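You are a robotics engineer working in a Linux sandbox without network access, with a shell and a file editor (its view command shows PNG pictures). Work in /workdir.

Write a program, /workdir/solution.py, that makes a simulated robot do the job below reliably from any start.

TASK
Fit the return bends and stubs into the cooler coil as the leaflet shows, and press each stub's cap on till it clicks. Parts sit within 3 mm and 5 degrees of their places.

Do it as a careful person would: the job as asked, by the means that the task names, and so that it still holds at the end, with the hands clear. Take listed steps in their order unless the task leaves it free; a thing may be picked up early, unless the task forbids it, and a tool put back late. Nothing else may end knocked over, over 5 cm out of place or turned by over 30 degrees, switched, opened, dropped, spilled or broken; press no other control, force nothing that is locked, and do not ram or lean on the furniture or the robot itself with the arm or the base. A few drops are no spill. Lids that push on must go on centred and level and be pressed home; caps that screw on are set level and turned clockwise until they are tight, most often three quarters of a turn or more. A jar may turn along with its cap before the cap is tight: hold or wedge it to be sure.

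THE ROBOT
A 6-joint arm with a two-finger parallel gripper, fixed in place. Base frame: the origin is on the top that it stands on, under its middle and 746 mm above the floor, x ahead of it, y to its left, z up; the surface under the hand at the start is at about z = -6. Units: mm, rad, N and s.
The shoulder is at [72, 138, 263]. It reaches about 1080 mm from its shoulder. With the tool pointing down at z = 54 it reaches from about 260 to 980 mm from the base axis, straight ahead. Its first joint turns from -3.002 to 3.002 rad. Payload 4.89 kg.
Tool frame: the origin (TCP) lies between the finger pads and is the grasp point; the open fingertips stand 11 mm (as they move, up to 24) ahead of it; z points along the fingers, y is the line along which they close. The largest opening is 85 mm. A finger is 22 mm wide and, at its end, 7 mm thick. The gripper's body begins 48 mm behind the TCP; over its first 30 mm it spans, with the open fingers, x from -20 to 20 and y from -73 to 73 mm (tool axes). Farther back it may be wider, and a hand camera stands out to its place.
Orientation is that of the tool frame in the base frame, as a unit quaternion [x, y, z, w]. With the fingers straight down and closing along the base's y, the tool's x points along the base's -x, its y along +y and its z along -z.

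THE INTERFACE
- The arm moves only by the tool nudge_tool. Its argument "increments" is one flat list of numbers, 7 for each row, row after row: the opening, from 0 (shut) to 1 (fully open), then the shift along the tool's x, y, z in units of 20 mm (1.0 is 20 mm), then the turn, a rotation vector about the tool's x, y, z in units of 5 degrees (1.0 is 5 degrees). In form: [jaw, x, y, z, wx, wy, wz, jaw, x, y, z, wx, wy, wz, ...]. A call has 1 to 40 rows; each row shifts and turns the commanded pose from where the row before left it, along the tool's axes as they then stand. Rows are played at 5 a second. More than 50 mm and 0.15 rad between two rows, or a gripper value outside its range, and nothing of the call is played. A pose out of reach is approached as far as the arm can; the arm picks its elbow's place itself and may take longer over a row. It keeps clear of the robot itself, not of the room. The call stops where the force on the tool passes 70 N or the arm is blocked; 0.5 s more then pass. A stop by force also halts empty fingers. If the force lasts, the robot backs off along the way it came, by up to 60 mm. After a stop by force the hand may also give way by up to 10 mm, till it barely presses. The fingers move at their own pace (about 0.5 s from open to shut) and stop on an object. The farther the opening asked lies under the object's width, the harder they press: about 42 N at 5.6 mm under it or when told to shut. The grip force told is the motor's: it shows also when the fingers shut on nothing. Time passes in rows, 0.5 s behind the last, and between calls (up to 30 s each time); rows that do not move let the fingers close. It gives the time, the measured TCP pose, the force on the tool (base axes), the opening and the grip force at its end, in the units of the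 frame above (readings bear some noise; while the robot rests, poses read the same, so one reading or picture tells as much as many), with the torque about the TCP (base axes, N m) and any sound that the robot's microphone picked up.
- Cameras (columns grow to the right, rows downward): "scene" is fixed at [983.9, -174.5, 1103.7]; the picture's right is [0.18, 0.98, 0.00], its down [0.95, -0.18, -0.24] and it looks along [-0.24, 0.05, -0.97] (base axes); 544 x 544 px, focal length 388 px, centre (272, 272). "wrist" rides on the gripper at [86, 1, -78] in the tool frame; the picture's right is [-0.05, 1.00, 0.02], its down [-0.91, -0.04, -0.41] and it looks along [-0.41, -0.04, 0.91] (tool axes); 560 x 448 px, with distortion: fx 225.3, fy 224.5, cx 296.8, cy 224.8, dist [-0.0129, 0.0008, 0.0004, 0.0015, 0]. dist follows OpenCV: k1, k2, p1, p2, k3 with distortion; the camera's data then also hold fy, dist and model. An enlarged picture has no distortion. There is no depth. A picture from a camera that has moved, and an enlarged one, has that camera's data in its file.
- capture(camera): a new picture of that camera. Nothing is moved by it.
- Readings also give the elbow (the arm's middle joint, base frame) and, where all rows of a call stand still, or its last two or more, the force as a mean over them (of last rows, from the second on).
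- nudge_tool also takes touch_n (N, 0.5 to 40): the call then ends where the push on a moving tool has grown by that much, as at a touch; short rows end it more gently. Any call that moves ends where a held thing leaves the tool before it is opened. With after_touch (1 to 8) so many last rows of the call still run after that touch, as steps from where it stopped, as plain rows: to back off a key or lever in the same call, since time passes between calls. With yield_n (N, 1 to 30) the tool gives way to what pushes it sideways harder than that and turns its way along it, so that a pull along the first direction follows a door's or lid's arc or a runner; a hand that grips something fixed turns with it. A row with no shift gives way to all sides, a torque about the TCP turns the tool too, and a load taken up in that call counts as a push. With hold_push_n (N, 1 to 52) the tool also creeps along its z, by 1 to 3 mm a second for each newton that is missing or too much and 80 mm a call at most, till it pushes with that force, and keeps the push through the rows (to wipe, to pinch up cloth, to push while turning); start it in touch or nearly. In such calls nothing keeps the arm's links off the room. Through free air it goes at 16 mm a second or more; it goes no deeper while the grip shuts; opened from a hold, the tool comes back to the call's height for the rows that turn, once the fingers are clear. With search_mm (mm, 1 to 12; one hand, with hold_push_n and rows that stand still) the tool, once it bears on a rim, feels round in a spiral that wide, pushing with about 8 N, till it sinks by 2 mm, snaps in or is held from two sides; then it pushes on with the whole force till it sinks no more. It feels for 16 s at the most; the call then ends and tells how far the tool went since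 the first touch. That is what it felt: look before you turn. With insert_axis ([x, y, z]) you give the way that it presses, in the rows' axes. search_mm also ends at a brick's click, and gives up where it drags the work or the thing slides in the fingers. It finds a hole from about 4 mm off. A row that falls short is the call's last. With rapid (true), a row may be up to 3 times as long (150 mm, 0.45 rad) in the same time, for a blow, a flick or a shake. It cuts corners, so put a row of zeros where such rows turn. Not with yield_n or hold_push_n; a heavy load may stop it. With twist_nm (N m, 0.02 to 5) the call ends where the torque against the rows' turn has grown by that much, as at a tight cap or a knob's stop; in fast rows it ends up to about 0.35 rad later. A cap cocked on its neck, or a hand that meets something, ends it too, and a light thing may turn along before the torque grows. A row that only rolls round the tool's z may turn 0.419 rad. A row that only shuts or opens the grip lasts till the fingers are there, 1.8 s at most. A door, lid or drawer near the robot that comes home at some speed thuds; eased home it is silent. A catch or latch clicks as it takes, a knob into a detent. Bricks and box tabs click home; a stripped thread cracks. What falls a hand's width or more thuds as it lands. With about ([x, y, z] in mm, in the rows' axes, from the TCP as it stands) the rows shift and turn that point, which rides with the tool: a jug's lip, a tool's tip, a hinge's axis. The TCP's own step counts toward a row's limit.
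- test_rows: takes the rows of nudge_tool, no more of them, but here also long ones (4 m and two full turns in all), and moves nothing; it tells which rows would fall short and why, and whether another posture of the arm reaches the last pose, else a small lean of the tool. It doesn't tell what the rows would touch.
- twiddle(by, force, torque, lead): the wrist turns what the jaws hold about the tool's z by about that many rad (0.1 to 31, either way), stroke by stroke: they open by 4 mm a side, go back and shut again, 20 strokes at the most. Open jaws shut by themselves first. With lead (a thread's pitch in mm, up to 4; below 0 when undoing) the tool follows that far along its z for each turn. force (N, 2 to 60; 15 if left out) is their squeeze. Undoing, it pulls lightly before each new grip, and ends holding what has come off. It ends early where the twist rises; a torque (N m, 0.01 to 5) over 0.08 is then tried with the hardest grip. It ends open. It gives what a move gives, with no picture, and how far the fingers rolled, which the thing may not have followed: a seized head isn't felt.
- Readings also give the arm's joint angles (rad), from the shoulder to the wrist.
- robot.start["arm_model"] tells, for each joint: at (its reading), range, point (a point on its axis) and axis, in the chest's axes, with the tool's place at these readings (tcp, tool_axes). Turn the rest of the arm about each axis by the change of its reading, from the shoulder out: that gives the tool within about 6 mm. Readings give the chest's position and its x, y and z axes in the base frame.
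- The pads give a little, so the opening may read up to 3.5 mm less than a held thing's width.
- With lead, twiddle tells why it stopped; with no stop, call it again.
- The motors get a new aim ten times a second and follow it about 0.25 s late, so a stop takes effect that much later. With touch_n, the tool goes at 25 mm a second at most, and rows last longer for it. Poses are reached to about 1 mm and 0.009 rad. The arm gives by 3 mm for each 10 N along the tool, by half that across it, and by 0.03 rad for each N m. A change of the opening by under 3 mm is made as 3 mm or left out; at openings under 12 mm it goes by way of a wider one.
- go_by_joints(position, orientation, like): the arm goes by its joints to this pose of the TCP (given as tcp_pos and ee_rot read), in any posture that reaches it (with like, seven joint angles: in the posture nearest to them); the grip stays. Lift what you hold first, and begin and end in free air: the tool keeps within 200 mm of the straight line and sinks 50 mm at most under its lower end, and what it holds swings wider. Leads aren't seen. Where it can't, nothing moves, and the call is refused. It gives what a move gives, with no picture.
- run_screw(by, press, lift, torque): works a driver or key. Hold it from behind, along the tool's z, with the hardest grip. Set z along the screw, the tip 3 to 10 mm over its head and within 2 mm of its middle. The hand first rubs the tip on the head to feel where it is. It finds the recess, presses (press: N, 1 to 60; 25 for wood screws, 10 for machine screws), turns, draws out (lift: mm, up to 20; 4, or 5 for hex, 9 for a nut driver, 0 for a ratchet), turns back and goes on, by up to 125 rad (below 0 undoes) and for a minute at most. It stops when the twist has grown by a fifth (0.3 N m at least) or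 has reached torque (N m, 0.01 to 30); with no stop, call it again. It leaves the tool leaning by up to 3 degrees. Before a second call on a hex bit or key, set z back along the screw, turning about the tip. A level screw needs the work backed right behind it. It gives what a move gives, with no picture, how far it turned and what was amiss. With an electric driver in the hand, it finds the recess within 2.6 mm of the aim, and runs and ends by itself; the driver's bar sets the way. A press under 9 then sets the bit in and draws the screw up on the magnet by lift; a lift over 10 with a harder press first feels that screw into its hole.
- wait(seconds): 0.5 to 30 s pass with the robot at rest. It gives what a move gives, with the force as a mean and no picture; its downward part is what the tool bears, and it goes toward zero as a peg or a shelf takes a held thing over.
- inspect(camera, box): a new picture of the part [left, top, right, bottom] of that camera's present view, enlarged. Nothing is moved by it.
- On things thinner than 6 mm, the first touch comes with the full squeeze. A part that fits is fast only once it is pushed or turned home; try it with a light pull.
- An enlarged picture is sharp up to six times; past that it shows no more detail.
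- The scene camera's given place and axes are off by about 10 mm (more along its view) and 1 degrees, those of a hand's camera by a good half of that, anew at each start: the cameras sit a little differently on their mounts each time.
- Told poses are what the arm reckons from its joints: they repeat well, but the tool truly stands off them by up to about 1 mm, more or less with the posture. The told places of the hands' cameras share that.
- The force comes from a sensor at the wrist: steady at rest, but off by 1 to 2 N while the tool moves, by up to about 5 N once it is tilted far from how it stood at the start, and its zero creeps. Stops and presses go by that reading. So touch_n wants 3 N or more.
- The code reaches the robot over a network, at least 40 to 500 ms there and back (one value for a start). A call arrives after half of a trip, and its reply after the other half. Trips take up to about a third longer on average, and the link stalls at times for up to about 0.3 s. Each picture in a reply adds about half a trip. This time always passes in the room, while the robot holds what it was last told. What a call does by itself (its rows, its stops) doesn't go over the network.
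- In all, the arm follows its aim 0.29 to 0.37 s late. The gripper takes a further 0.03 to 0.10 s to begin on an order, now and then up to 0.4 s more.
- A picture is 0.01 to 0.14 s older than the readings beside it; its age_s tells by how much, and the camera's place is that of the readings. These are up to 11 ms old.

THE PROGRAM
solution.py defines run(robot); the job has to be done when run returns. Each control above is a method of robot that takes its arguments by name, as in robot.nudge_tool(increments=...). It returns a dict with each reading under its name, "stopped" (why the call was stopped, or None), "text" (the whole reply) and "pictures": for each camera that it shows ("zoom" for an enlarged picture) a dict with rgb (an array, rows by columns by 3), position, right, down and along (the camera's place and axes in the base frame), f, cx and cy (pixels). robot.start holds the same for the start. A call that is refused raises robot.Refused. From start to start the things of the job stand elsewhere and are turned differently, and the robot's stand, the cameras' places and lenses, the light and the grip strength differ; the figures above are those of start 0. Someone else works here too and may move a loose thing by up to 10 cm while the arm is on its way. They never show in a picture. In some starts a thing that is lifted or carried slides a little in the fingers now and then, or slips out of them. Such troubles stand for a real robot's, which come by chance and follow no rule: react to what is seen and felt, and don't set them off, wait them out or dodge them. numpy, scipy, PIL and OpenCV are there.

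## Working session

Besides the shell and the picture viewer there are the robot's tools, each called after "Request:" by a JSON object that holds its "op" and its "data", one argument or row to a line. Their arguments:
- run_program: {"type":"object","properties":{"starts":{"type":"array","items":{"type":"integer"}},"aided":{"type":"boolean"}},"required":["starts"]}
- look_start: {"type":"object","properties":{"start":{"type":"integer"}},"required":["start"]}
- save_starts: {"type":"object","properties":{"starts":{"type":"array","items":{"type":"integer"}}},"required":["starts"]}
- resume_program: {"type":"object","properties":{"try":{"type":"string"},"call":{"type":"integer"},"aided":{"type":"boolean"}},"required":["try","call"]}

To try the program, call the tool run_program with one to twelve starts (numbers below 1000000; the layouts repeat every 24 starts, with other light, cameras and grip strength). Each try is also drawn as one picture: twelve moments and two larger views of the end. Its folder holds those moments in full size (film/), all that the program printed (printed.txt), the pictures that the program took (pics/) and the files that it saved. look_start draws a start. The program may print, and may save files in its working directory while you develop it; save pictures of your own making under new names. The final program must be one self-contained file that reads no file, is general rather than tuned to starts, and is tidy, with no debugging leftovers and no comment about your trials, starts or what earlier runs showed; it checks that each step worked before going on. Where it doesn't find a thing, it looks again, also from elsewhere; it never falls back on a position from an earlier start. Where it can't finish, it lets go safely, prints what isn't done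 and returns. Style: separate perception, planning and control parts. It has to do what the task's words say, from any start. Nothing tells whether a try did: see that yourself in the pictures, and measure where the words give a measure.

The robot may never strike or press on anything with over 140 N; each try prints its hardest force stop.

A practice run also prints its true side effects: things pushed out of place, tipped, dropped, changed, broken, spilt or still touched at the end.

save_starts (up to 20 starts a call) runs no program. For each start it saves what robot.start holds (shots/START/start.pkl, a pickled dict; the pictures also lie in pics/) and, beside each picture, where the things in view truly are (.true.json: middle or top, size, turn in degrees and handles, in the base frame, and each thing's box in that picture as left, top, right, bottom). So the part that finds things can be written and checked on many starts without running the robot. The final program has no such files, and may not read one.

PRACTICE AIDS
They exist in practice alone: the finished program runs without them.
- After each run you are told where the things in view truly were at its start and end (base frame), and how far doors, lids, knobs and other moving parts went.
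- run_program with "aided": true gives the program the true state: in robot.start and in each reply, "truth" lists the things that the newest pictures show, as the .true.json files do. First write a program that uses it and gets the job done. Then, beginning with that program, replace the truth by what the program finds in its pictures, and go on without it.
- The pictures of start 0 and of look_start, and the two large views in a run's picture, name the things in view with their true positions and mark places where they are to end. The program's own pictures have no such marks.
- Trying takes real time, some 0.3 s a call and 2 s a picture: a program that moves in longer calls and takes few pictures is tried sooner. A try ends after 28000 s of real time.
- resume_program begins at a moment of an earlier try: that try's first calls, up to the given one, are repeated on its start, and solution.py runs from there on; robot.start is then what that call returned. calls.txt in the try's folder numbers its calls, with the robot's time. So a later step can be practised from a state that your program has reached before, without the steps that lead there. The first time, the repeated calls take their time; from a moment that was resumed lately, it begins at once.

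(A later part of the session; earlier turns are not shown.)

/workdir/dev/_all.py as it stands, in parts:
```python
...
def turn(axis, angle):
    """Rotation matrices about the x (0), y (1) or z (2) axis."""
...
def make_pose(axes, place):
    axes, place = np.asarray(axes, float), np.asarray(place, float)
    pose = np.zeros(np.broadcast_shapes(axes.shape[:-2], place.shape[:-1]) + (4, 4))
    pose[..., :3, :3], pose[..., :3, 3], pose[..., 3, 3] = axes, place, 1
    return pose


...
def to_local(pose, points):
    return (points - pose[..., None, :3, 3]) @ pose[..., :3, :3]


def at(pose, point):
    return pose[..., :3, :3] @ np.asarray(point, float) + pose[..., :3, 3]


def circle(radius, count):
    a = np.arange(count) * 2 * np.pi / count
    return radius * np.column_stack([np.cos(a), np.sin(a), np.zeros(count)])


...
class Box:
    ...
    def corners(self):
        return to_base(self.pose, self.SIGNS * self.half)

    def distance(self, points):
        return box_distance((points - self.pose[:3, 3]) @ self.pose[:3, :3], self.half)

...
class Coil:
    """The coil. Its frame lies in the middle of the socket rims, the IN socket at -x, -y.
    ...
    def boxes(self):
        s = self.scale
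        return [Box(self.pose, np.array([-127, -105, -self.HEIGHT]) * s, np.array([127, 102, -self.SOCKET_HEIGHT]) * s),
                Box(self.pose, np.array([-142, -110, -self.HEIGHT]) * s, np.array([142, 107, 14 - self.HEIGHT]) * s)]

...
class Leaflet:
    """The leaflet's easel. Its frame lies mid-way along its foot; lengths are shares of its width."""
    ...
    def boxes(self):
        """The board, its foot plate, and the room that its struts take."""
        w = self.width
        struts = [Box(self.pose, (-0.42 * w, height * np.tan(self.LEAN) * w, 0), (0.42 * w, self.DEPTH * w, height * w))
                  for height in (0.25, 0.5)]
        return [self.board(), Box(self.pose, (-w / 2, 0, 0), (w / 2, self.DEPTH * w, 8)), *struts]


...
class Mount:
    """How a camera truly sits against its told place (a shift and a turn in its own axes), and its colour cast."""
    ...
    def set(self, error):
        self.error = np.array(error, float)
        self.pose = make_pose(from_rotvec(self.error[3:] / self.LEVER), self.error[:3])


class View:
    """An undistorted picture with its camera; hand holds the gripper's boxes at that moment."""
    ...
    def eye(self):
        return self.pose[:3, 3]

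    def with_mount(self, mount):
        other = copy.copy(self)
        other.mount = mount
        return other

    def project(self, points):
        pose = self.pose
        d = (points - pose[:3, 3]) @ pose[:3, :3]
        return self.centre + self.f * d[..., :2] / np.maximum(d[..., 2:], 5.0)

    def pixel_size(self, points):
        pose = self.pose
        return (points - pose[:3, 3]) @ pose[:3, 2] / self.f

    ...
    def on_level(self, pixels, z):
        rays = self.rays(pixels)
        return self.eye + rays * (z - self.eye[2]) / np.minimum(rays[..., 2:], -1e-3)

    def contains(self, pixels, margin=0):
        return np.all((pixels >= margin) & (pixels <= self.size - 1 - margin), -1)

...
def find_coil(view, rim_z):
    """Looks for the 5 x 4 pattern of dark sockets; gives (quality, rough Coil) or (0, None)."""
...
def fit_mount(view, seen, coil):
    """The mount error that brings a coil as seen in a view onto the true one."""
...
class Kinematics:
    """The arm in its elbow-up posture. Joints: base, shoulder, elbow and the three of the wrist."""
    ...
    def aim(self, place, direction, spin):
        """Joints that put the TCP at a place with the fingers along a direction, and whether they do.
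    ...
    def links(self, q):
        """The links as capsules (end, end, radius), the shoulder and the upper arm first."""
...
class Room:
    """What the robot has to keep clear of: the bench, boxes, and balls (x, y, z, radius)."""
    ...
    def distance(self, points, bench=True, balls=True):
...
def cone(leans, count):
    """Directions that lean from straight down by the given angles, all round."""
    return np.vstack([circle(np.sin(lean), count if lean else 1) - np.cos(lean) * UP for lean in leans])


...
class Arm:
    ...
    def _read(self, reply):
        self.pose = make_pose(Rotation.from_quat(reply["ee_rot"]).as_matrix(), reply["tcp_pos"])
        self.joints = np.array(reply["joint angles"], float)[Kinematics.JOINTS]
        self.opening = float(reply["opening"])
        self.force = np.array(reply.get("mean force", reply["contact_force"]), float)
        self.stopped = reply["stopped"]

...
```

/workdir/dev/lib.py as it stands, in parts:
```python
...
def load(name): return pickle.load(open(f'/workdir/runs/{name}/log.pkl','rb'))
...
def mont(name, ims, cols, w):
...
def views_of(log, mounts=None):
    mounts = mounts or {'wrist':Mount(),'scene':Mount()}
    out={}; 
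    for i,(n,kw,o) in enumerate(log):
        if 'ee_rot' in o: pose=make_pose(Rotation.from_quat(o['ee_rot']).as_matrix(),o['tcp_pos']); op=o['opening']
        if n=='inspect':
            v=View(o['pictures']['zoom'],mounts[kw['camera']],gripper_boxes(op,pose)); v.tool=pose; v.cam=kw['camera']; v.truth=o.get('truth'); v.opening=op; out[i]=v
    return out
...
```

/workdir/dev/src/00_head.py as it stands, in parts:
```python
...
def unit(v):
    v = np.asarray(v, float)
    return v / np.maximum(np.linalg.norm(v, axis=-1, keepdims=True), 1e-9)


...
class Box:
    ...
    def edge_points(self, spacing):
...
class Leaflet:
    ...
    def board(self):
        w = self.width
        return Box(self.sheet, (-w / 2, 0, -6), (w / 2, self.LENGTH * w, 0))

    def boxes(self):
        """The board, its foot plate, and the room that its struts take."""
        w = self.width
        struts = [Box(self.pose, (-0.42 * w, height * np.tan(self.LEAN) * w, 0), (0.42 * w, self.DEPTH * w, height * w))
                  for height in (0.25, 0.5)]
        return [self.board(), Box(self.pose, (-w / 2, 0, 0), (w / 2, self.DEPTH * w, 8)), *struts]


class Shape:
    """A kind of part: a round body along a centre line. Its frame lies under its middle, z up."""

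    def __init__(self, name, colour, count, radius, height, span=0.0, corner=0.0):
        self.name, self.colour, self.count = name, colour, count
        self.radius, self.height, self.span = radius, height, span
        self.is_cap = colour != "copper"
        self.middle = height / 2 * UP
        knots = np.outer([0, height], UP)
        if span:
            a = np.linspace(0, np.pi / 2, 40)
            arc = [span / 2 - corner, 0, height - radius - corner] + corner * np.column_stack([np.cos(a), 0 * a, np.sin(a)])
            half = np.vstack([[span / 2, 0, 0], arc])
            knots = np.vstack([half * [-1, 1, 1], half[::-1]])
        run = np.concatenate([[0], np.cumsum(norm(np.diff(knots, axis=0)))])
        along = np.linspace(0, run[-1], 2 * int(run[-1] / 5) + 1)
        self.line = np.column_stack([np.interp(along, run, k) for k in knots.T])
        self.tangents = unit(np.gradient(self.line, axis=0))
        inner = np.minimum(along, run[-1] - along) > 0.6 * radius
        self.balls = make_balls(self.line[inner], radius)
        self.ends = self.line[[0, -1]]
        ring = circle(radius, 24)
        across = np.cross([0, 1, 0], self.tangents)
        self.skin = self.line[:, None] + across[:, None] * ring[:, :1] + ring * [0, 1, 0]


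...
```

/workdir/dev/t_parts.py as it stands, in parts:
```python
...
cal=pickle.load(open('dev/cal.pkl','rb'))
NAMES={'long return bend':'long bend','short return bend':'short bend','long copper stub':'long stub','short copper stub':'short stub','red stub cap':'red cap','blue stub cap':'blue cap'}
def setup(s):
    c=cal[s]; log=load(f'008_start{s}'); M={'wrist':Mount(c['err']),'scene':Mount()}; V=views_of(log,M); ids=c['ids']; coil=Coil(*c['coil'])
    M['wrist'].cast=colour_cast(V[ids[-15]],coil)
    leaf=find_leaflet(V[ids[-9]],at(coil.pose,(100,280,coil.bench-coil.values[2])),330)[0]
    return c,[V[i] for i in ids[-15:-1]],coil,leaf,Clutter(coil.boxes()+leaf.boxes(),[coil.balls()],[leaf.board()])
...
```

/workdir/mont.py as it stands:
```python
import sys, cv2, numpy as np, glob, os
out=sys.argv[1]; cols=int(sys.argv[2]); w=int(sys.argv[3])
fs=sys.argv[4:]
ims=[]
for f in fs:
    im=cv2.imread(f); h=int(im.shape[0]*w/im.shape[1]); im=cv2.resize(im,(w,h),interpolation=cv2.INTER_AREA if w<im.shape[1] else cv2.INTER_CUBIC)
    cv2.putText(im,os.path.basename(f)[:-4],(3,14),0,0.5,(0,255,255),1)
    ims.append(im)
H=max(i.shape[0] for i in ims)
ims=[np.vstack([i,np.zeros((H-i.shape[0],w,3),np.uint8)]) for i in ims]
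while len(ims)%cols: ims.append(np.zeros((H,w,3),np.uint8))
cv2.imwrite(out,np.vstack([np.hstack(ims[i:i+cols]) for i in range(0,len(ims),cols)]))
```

View /workdir/v/a.png

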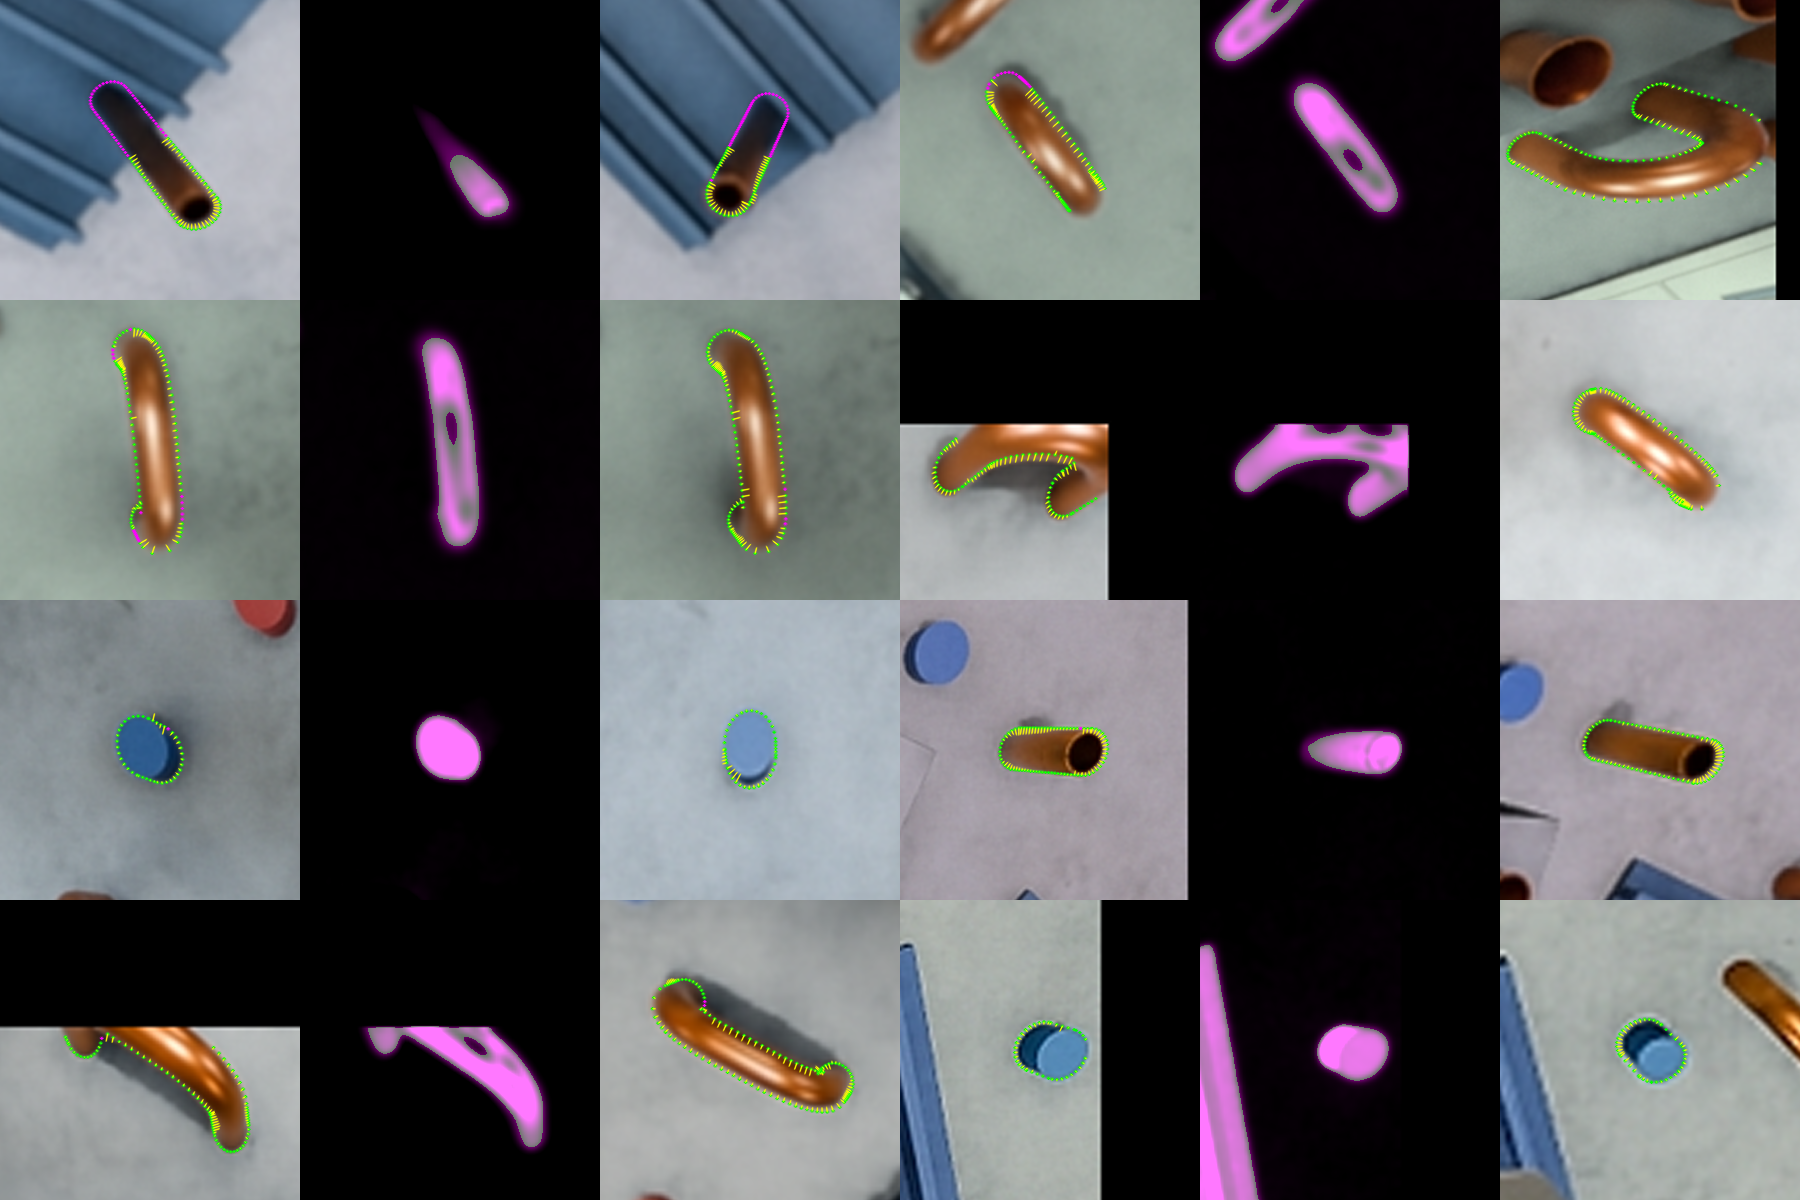

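```bash
cd /workdir && cat > /tmp/a.py <<'E'
import sys,time; sys.path.insert(0,'/workdir/dev')
from t_parts import *
ims=[]
B=Box(np.eye(4),(-160,-150,0),(160,150,100))
def draw(im,v,B,col):
    c=B.corners()
    for a,b in itertools.combinations(range(8),2):
        if a^b in (1,2,4):
            P=np.linspace(c[a],c[b],30); ok=v.pixel_size(P)>0.1
            for q in v.project(P)[ok]: cv2.circle(im,(int(q[0]),int(q[1])),1,col,-1)
for s in (0,1,2,4,6,10,11):
    c,vs,coil,leaf,cl=setup(s); log=load(f'008_start{s}'); M={'wrist':Mount(c['err']),'scene':Mount()}; V=views_of(log,M); ids=c['ids']
    sv=V[ids[-16]]; q,seen=find_coil(sv,88.); M['scene'].set(fit_mount(sv,seen,coil))
    for v in ([V[ids[-1]]] if s in (1,2,4,10) else [])+([vs[1]] if s in (0,6,11) else [])+([vs[5]] if s==10 else []):
        im=v.rgb.astype(np.uint8).copy(); draw(im,v,B,(255,255,0)); ims.append(im)
mont('a',ims,4,450)
E
python3 /tmp/a.py
```

```text
(no output)
```

View /workdir/v/a.png

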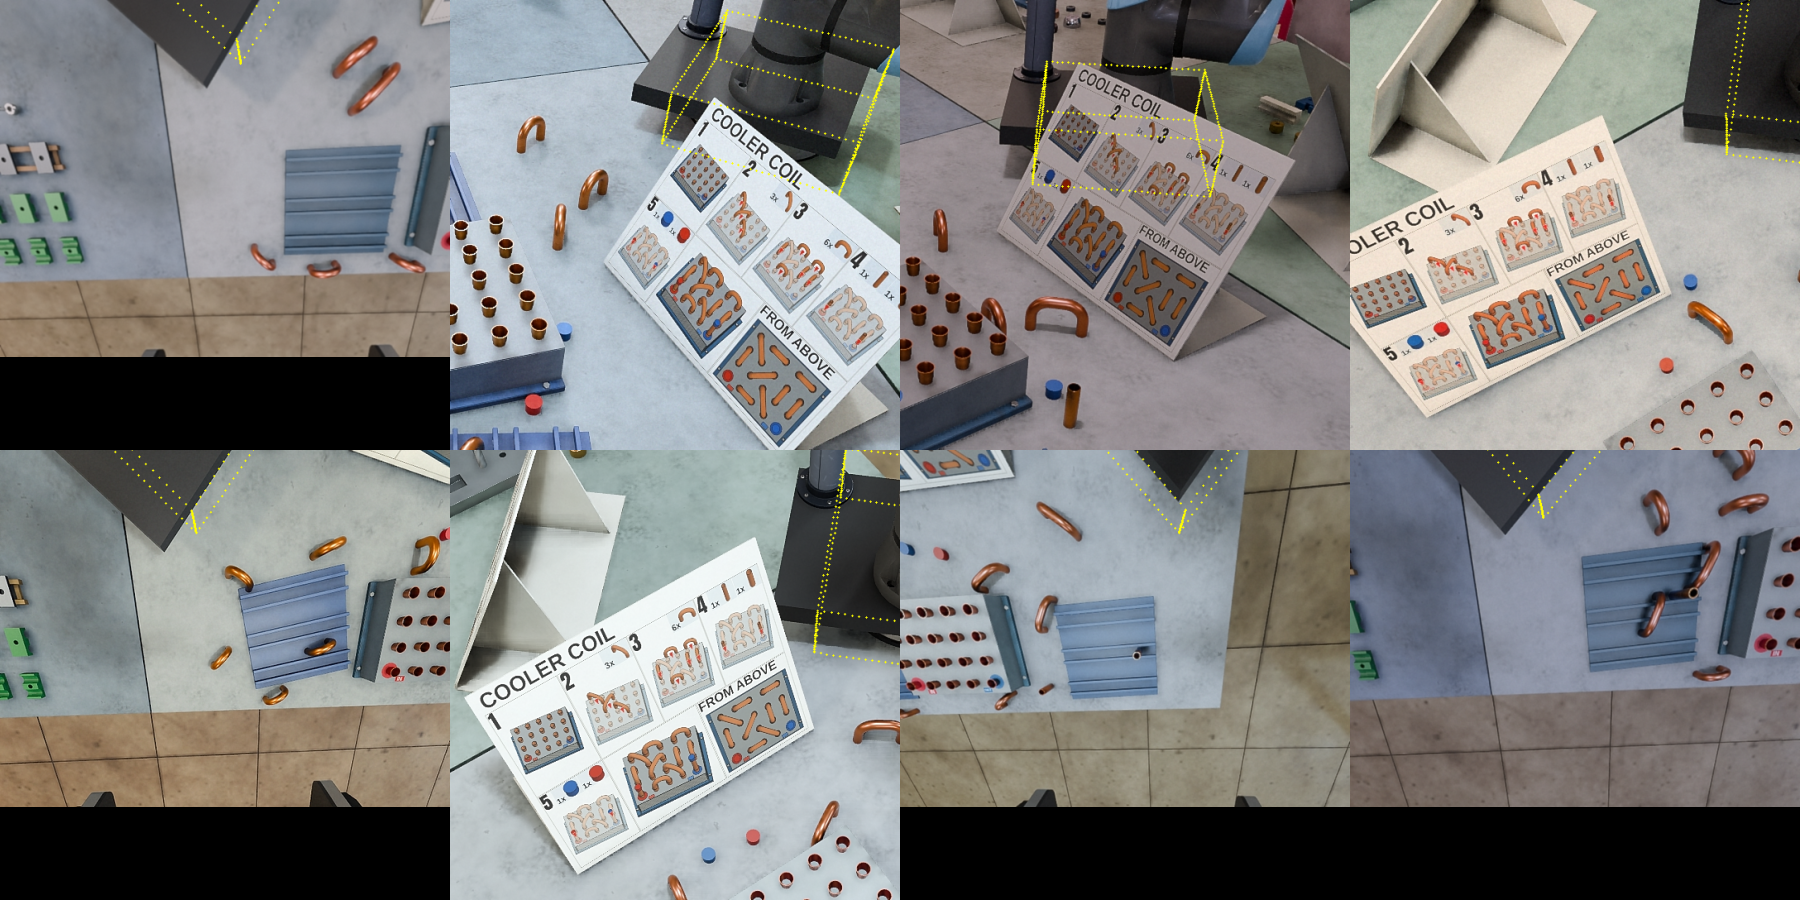

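```bash
cd /workdir && cat > /tmp/a.py <<'E'
import sys,time; sys.path.insert(0,'/workdir/dev')
from t_parts import *
k=560/450
for s,i,px in ((0,1,(207,86)),(6,1,(165,101)),(11,1,(155,83)),(10,5,(279,50))):
    c,vs,coil,leaf,cl=setup(s); print(s,vs[i].on_level(np.array(px)*k,100))
for s,pxs in ((1,[(258,26),(182,88),(415,148)]),(2,[(137,72),(140,0)]),(10,[(373,38)])):
    c,vs,coil,leaf,cl=setup(s); log=load(f'008_start{s}'); M={'wrist':Mount(c['err']),'scene':Mount()}; V=views_of(log,M); ids=c['ids']
    sv=V[ids[-16]]; q,seen=find_coil(sv,88.); M['scene'].set(fit_mount(sv,seen,coil)); print(s,V[ids[-1]].on_level(np.array(pxs)*544/450,105), sv.eye)
L=pickle.load(open('dev/layouts.pkl','rb'))
for s in cal:
    coil=Coil(*cal[s]['coil'])
    for t in cal[s]['things']:
        if t['name']=='die set leaflet': print(s,to_local(coil.pose,np.array([t['centre']])),t['size'],t['yaw']-np.degrees(coil.values[3]))
E
python3 /tmp/a.py; python3 mont.py v/a.png 3 560 shots/{8,14,23}/pics/000_scene.png
```

```text
0 [ 157.74 -214.98  100.  ]
6 [ 159.39 -215.58  100.  ]
11 [ 158.18 -215.01  100.  ]
10 [158.71 134.99 100.  ]
1 [[ -75.8  -162.41  105.  ]
 [ 185.88 -210.34  105.  ]
 [ 177.98  159.12  105.  ]] [1362.72  126.59  839.07]
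2 [[ -87.57 -165.32  105.  ]
 [-547.85 -186.57  105.  ]] [1480.8  -113.53  671.72]
10 [[ -67.48 -174.19  105.  ]] [ 964.19  -89.45 1098.33]
2 [[ 61.27 791.33  29.43]] [393.0, 180.0, 248.0] -200.74800051725455
4 [[ 24.34 736.14  36.23]] [404.0, 185.0, 255.0] -149.77354483789102
9 [[-54.67 809.21  36.43]] [414.0, 190.0, 261.0] -174.41987559529096
```

View /workdir/v/a.png

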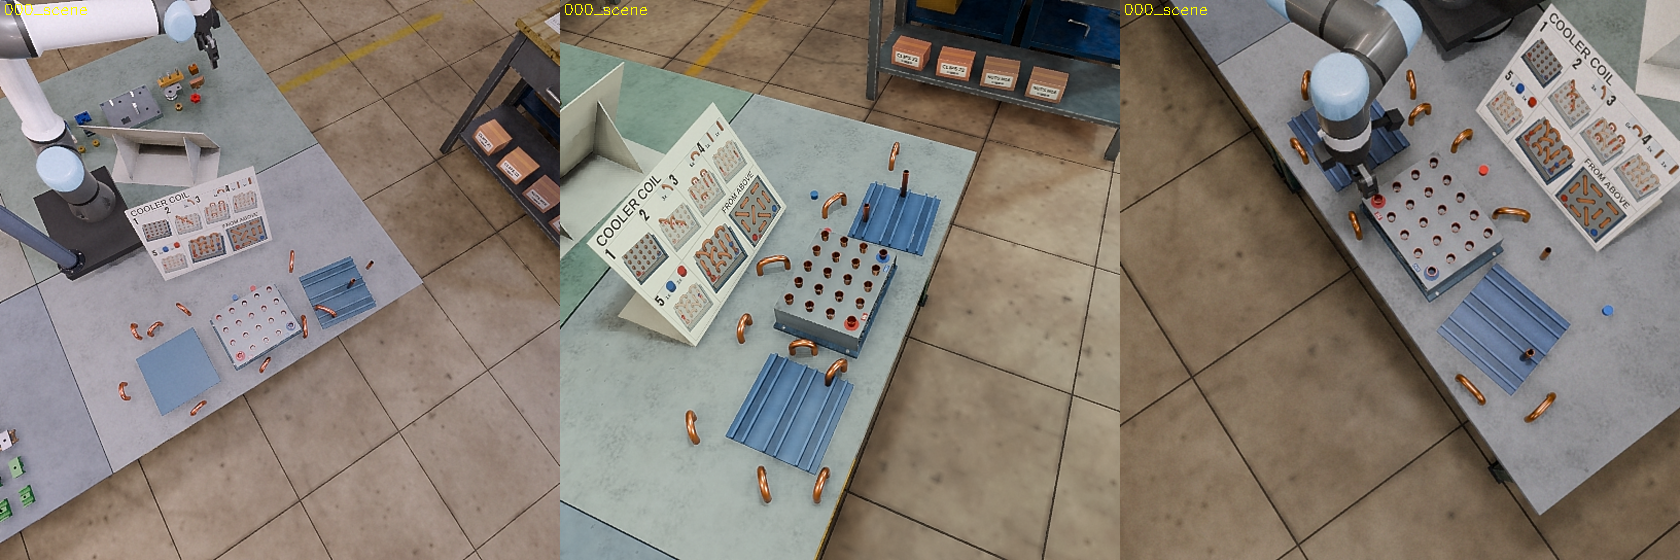

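```bash
cd /workdir && cat > /tmp/a.py <<'E'
import sys,time; sys.path.insert(0,'/workdir/dev')
from t_parts import *
R=[]
for d in os.listdir('shots'):
    st=pickle.load(open(f'shots/{d}/start.pkl','rb')); v=View(st['pictures']['scene'],Mount())
    P=np.array([[-80,-168,z] for z in range(100,1300,100)],float); R.append((v.contains(v.project(P)).sum(),d,v))
R.sort(key=lambda r:-r[0]); ims=[]
for n,d,v in R[:6]:
    im=cv2.resize(v.rgb.astype(np.uint8),None,fx=2,fy=2,interpolation=cv2.INTER_CUBIC)
    Q=v.project(P)
    for q in Q: cv2.circle(im,(int(q[0]*2),int(q[1]*2)),3,(255,255,0),-1)
    x=int(np.clip(Q[2,0]*2-300,0,488)); print(n,d); ims.append(im[:600,x:x+600])
mont('a',ims,3,500)
E
python3 /tmp/a.py
```

```text
4 8
4 27
4 2
4 25
4 13
3 3
```

View /workdir/v/a.png

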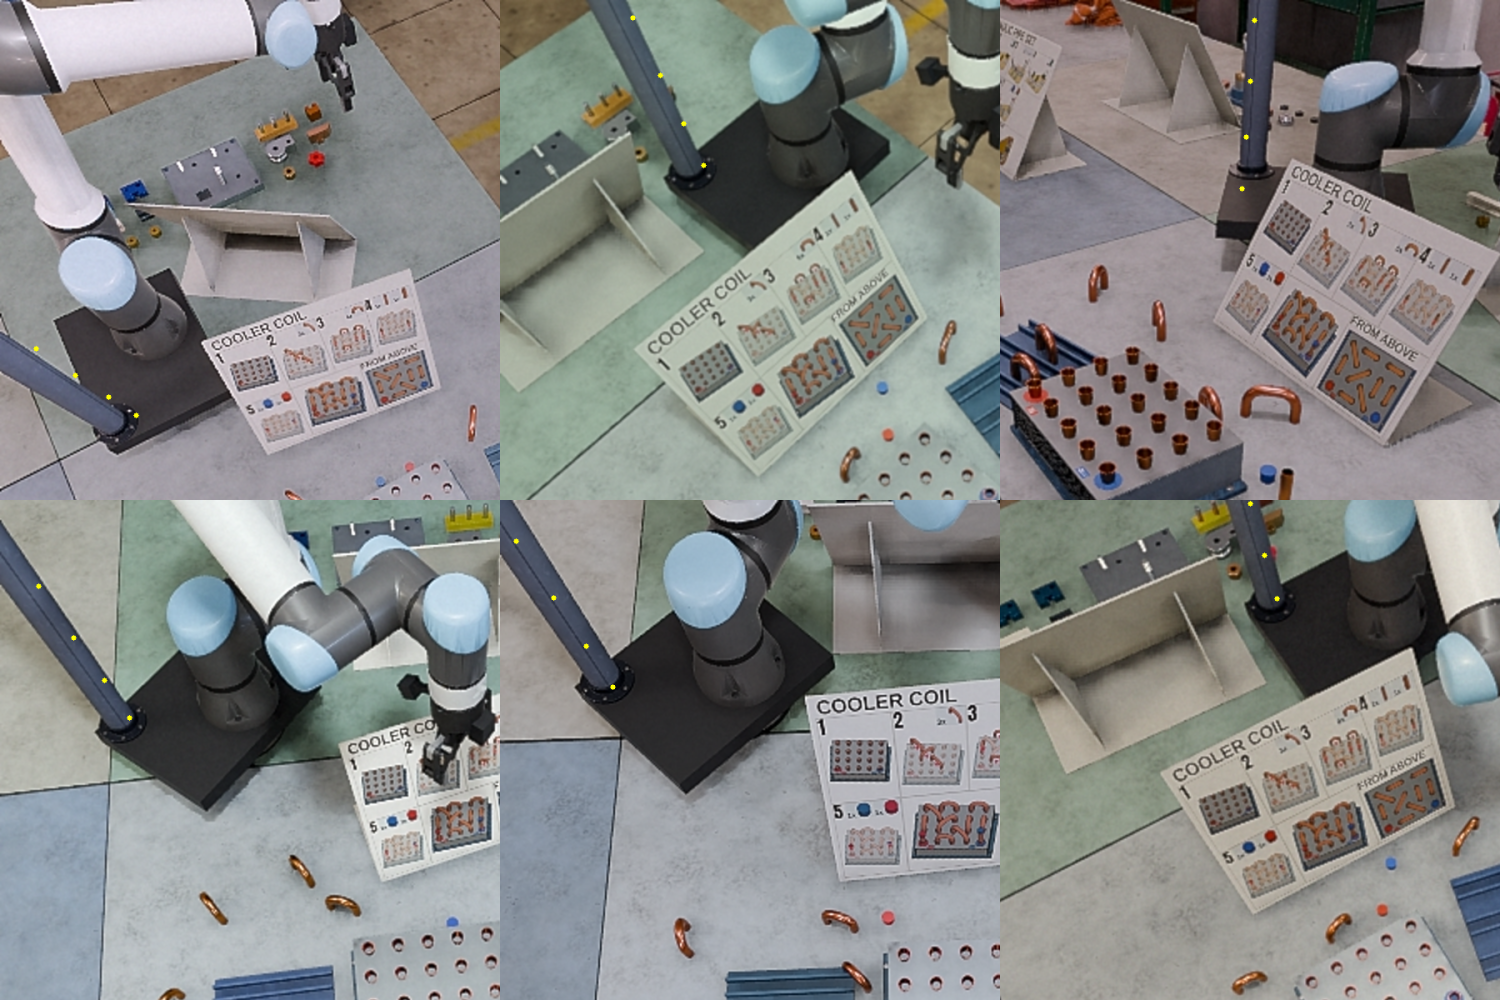

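```bash
cd /workdir && cat > /tmp/a.py <<'E'
import sys,time; sys.path.insert(0,'/workdir/dev')
from t_parts import *
L=pickle.load(open('dev/layouts.pkl','rb'))
kin=Kinematics(pickle.load(open('shots/0/start.pkl','rb')))
def leaf(t):
    W=t['size'][0]; F=make_pose(turn(2,np.radians(t['yaw'])),[*t['centre'][:2],t['foot_top_z'][0]])
    return Leaflet(*at(F,(0,-.237*W,0)),np.radians(t['yaw']),W)
for k in sorted(L):
    th=L[k]; out=[]
    for name in ('coil leaflet','die set leaflet'):
        d=[t for t in th if t['name']==name]
        if not d: out.append(None); continue
        room=Room(kin,-1000,leaf(d[0]).boxes()); g=[]
        for t in th:
            if t['name'] not in NAMES: continue
            D=cone(np.radians([0,10,20,30,38,45,52]),24); p=np.array([*t['centre'][:2],t['foot_top_z'][1]])
            q,ok=kin.aim(p+0*D,D,0.); q=q[ok]
            if not len(q): g.append((-999,-999)); continue
            gg=np.min([room.distance(np.linspace(a,b,30)).min(0)-r for a,b,r in kin.links(q)[:5]],0)
            g.append((gg[0],gg.max()))
        out.append(np.min(g,0).round())
    print(k,out,d[0]['centre'] if d else '')
E
python3 /tmp/a.py
```

```text
Traceback (most recent call last):
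  File "/tmp/a.py", line 11, in <module>
    d=[t for t in th if t['name']==name]
                        ~^^^^^^^^
TypeError: string indices must be integers, not 'str'
```

```bash
cd /workdir && python3 -c "
import pickle; L=pickle.load(open('dev/layouts.pkl','rb')); print(L[0].keys())"; sed -i "s/th=L\[k\];/th=L[k]['things'];/" /tmp/a.py && python3 /tmp/a.py
```

```text
dict_keys(['things', 'coil'])
0 [array([-0., 33.]), None] 
1 [array([28., 41.]), None] 
2 [array([-14.,  13.]), array([33., 40.])] [216.0, 359.0, 116.0]
3 [array([-52., -46.]), None] 
4 [array([ 18., 126.]), array([242., 326.])] [64.0, -556.0, 125.0]
5 [array([-29.,  29.]), None] 
6 [array([13., 39.]), None] 
7 [array([-65.,   0.]), None] 
8 [None, array([-25., -15.])] [353.0, 100.0, 131.0]
9 [array([-13.,  30.]), array([160., 166.])] [436.0, 421.0, 130.0]
10 [None, None] 
11 [None, None] 
12 [array([-5., 11.]), array([20., 32.])] [274.0, 413.0, 135.0]
13 [array([-14.,  -5.]), array([-6.,  5.])] [163.0, 415.0, 138.0]
14 [None, array([-62., -34.])] [257.0, 255.0, 133.0]
15 [array([-51., -40.]), array([10., 19.])] [174.0, 345.0, 125.0]
16 [array([-2., 20.]), None] 
17 [array([ 18., 145.]), None] 
18 [array([11., 69.]), None] 
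19 [None, None] 
20 [array([ 9., 74.]), None] 
21 [array([-44., -15.]), None] 
22 [array([-23., -11.]), None] 
23 [None, None] 
```

```bash
cd /workdir && python3 - <<'E'
p='dev/src/00_head.py'; s=open(p).read()
i=s.index('        struts = [Box'); j=s.index('class Shape')
s=s[:i]+'''        slope = self.pose @ make_pose(turn(0, 0.43), [0, self.DEPTH * w, 0])
        return [self.board(), Box(self.pose, (-w / 2, 0, 0), (w / 2, self.DEPTH * w, 6)),
                Box(slope, (-0.34 * w, -0.16 * w, 0), (0.34 * w, 0, 0.37 * w)),
                Box(slope, (-0.34 * w, -4, 0), (0.34 * w, 0, 0.48 * w))]


'''+s[j:]
open(p,'w').write(s)
E
python3 /tmp/a.py; cat > /tmp/b.py <<'E'
import sys,time; sys.path.insert(0,'/workdir/dev')
from t_parts import *
def leaf(t):
    W=t['size'][0]; F=make_pose(turn(2,np.radians(t['yaw'])),[*t['centre'][:2],t['foot_top_z'][0]])
    return Leaflet(*at(F,(0,-.237*W,0)),np.radians(t['yaw']),W)
L=pickle.load(open('dev/layouts.pkl','rb')); ims=[]
for d in (8,25,14,15):
    st=pickle.load(open(f'shots/{d}/start.pkl','rb')); kin=Kinematics(st); v=View(st['pictures']['scene'],Mount())
    import json
    T=json.load(open(f'shots/{d}/pics/000_scene.true.json')); T=T['things'] if isinstance(T,dict) else T
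    T=[t for t in T if t['name'] in NAMES]; P=np.array([t['centre'] for t in T]); px=np.array([np.reshape(t['box'],(2,2)).mean(0) for t in T])
    v.mount.set(least_squares(lambda x: np.r_[(v.with_mount(Mount(x)).project(P)-px).ravel(),x*.1],np.zeros(6),loss='soft_l1').x)
    im=cv2.resize(v.rgb.astype(np.uint8),None,fx=2,fy=2,interpolation=cv2.INTER_CUBIC)
    for a,b,r in kin.links(np.array(st['joint angles'])[kin.JOINTS]):
        C=np.linspace(a,b,12); n=unit(np.cross(b-a,C-v.eye))
        for q in v.project(np.vstack([C+r*n,C-r*n,b+unit(b-a)*r,a-unit(b-a)*r])): cv2.circle(im,(int(q[0]*2),int(q[1]*2)),2,(255,0,0),-1)
    for t in L[d%24]['things']:
        if 'leaflet' in t['name']:
            for B in leaf(t).boxes():
                for q in v.project(B.edge_points(15)): cv2.circle(im,(int(q[0]*2),int(q[1]*2)),1,(255,0,255),-1)
    ims.append(im[:700,:800])
mont('a',ims,2,800)
E
python3 /tmp/b.py
```

```text
0 [array([-0., 33.]), None] 
1 [array([28., 41.]), None] 
2 [array([-14.,  13.]), array([33., 46.])] [216.0, 359.0, 116.0]
3 [array([-52., -46.]), None] 
4 [array([ 18., 126.]), array([242., 355.])] [64.0, -556.0, 125.0]
5 [array([-29.,  29.]), None] 
6 [array([13., 39.]), None] 
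7 [array([-65.,   0.]), None] 
8 [None, array([-25., -15.])] [353.0, 100.0, 131.0]
9 [array([-13.,  30.]), array([162., 174.])] [436.0, 421.0, 130.0]
10 [None, None] 
11 [None, None] 
12 [array([-5., 11.]), array([20., 32.])] [274.0, 413.0, 135.0]
13 [array([-14.,  -5.]), array([-6., 13.])] [163.0, 415.0, 138.0]
14 [None, array([-62., -34.])] [257.0, 255.0, 133.0]
15 [array([-51., -40.]), array([18., 32.])] [174.0, 345.0, 125.0]
16 [array([-2., 20.]), None] 
17 [array([ 18., 145.]), None] 
18 [array([11., 69.]), None] 
19 [None, None] 
20 [array([ 9., 74.]), None] 
21 [array([-44., -15.]), None] 
22 [array([-23., -11.]), None] 
23 [None, None] 
```

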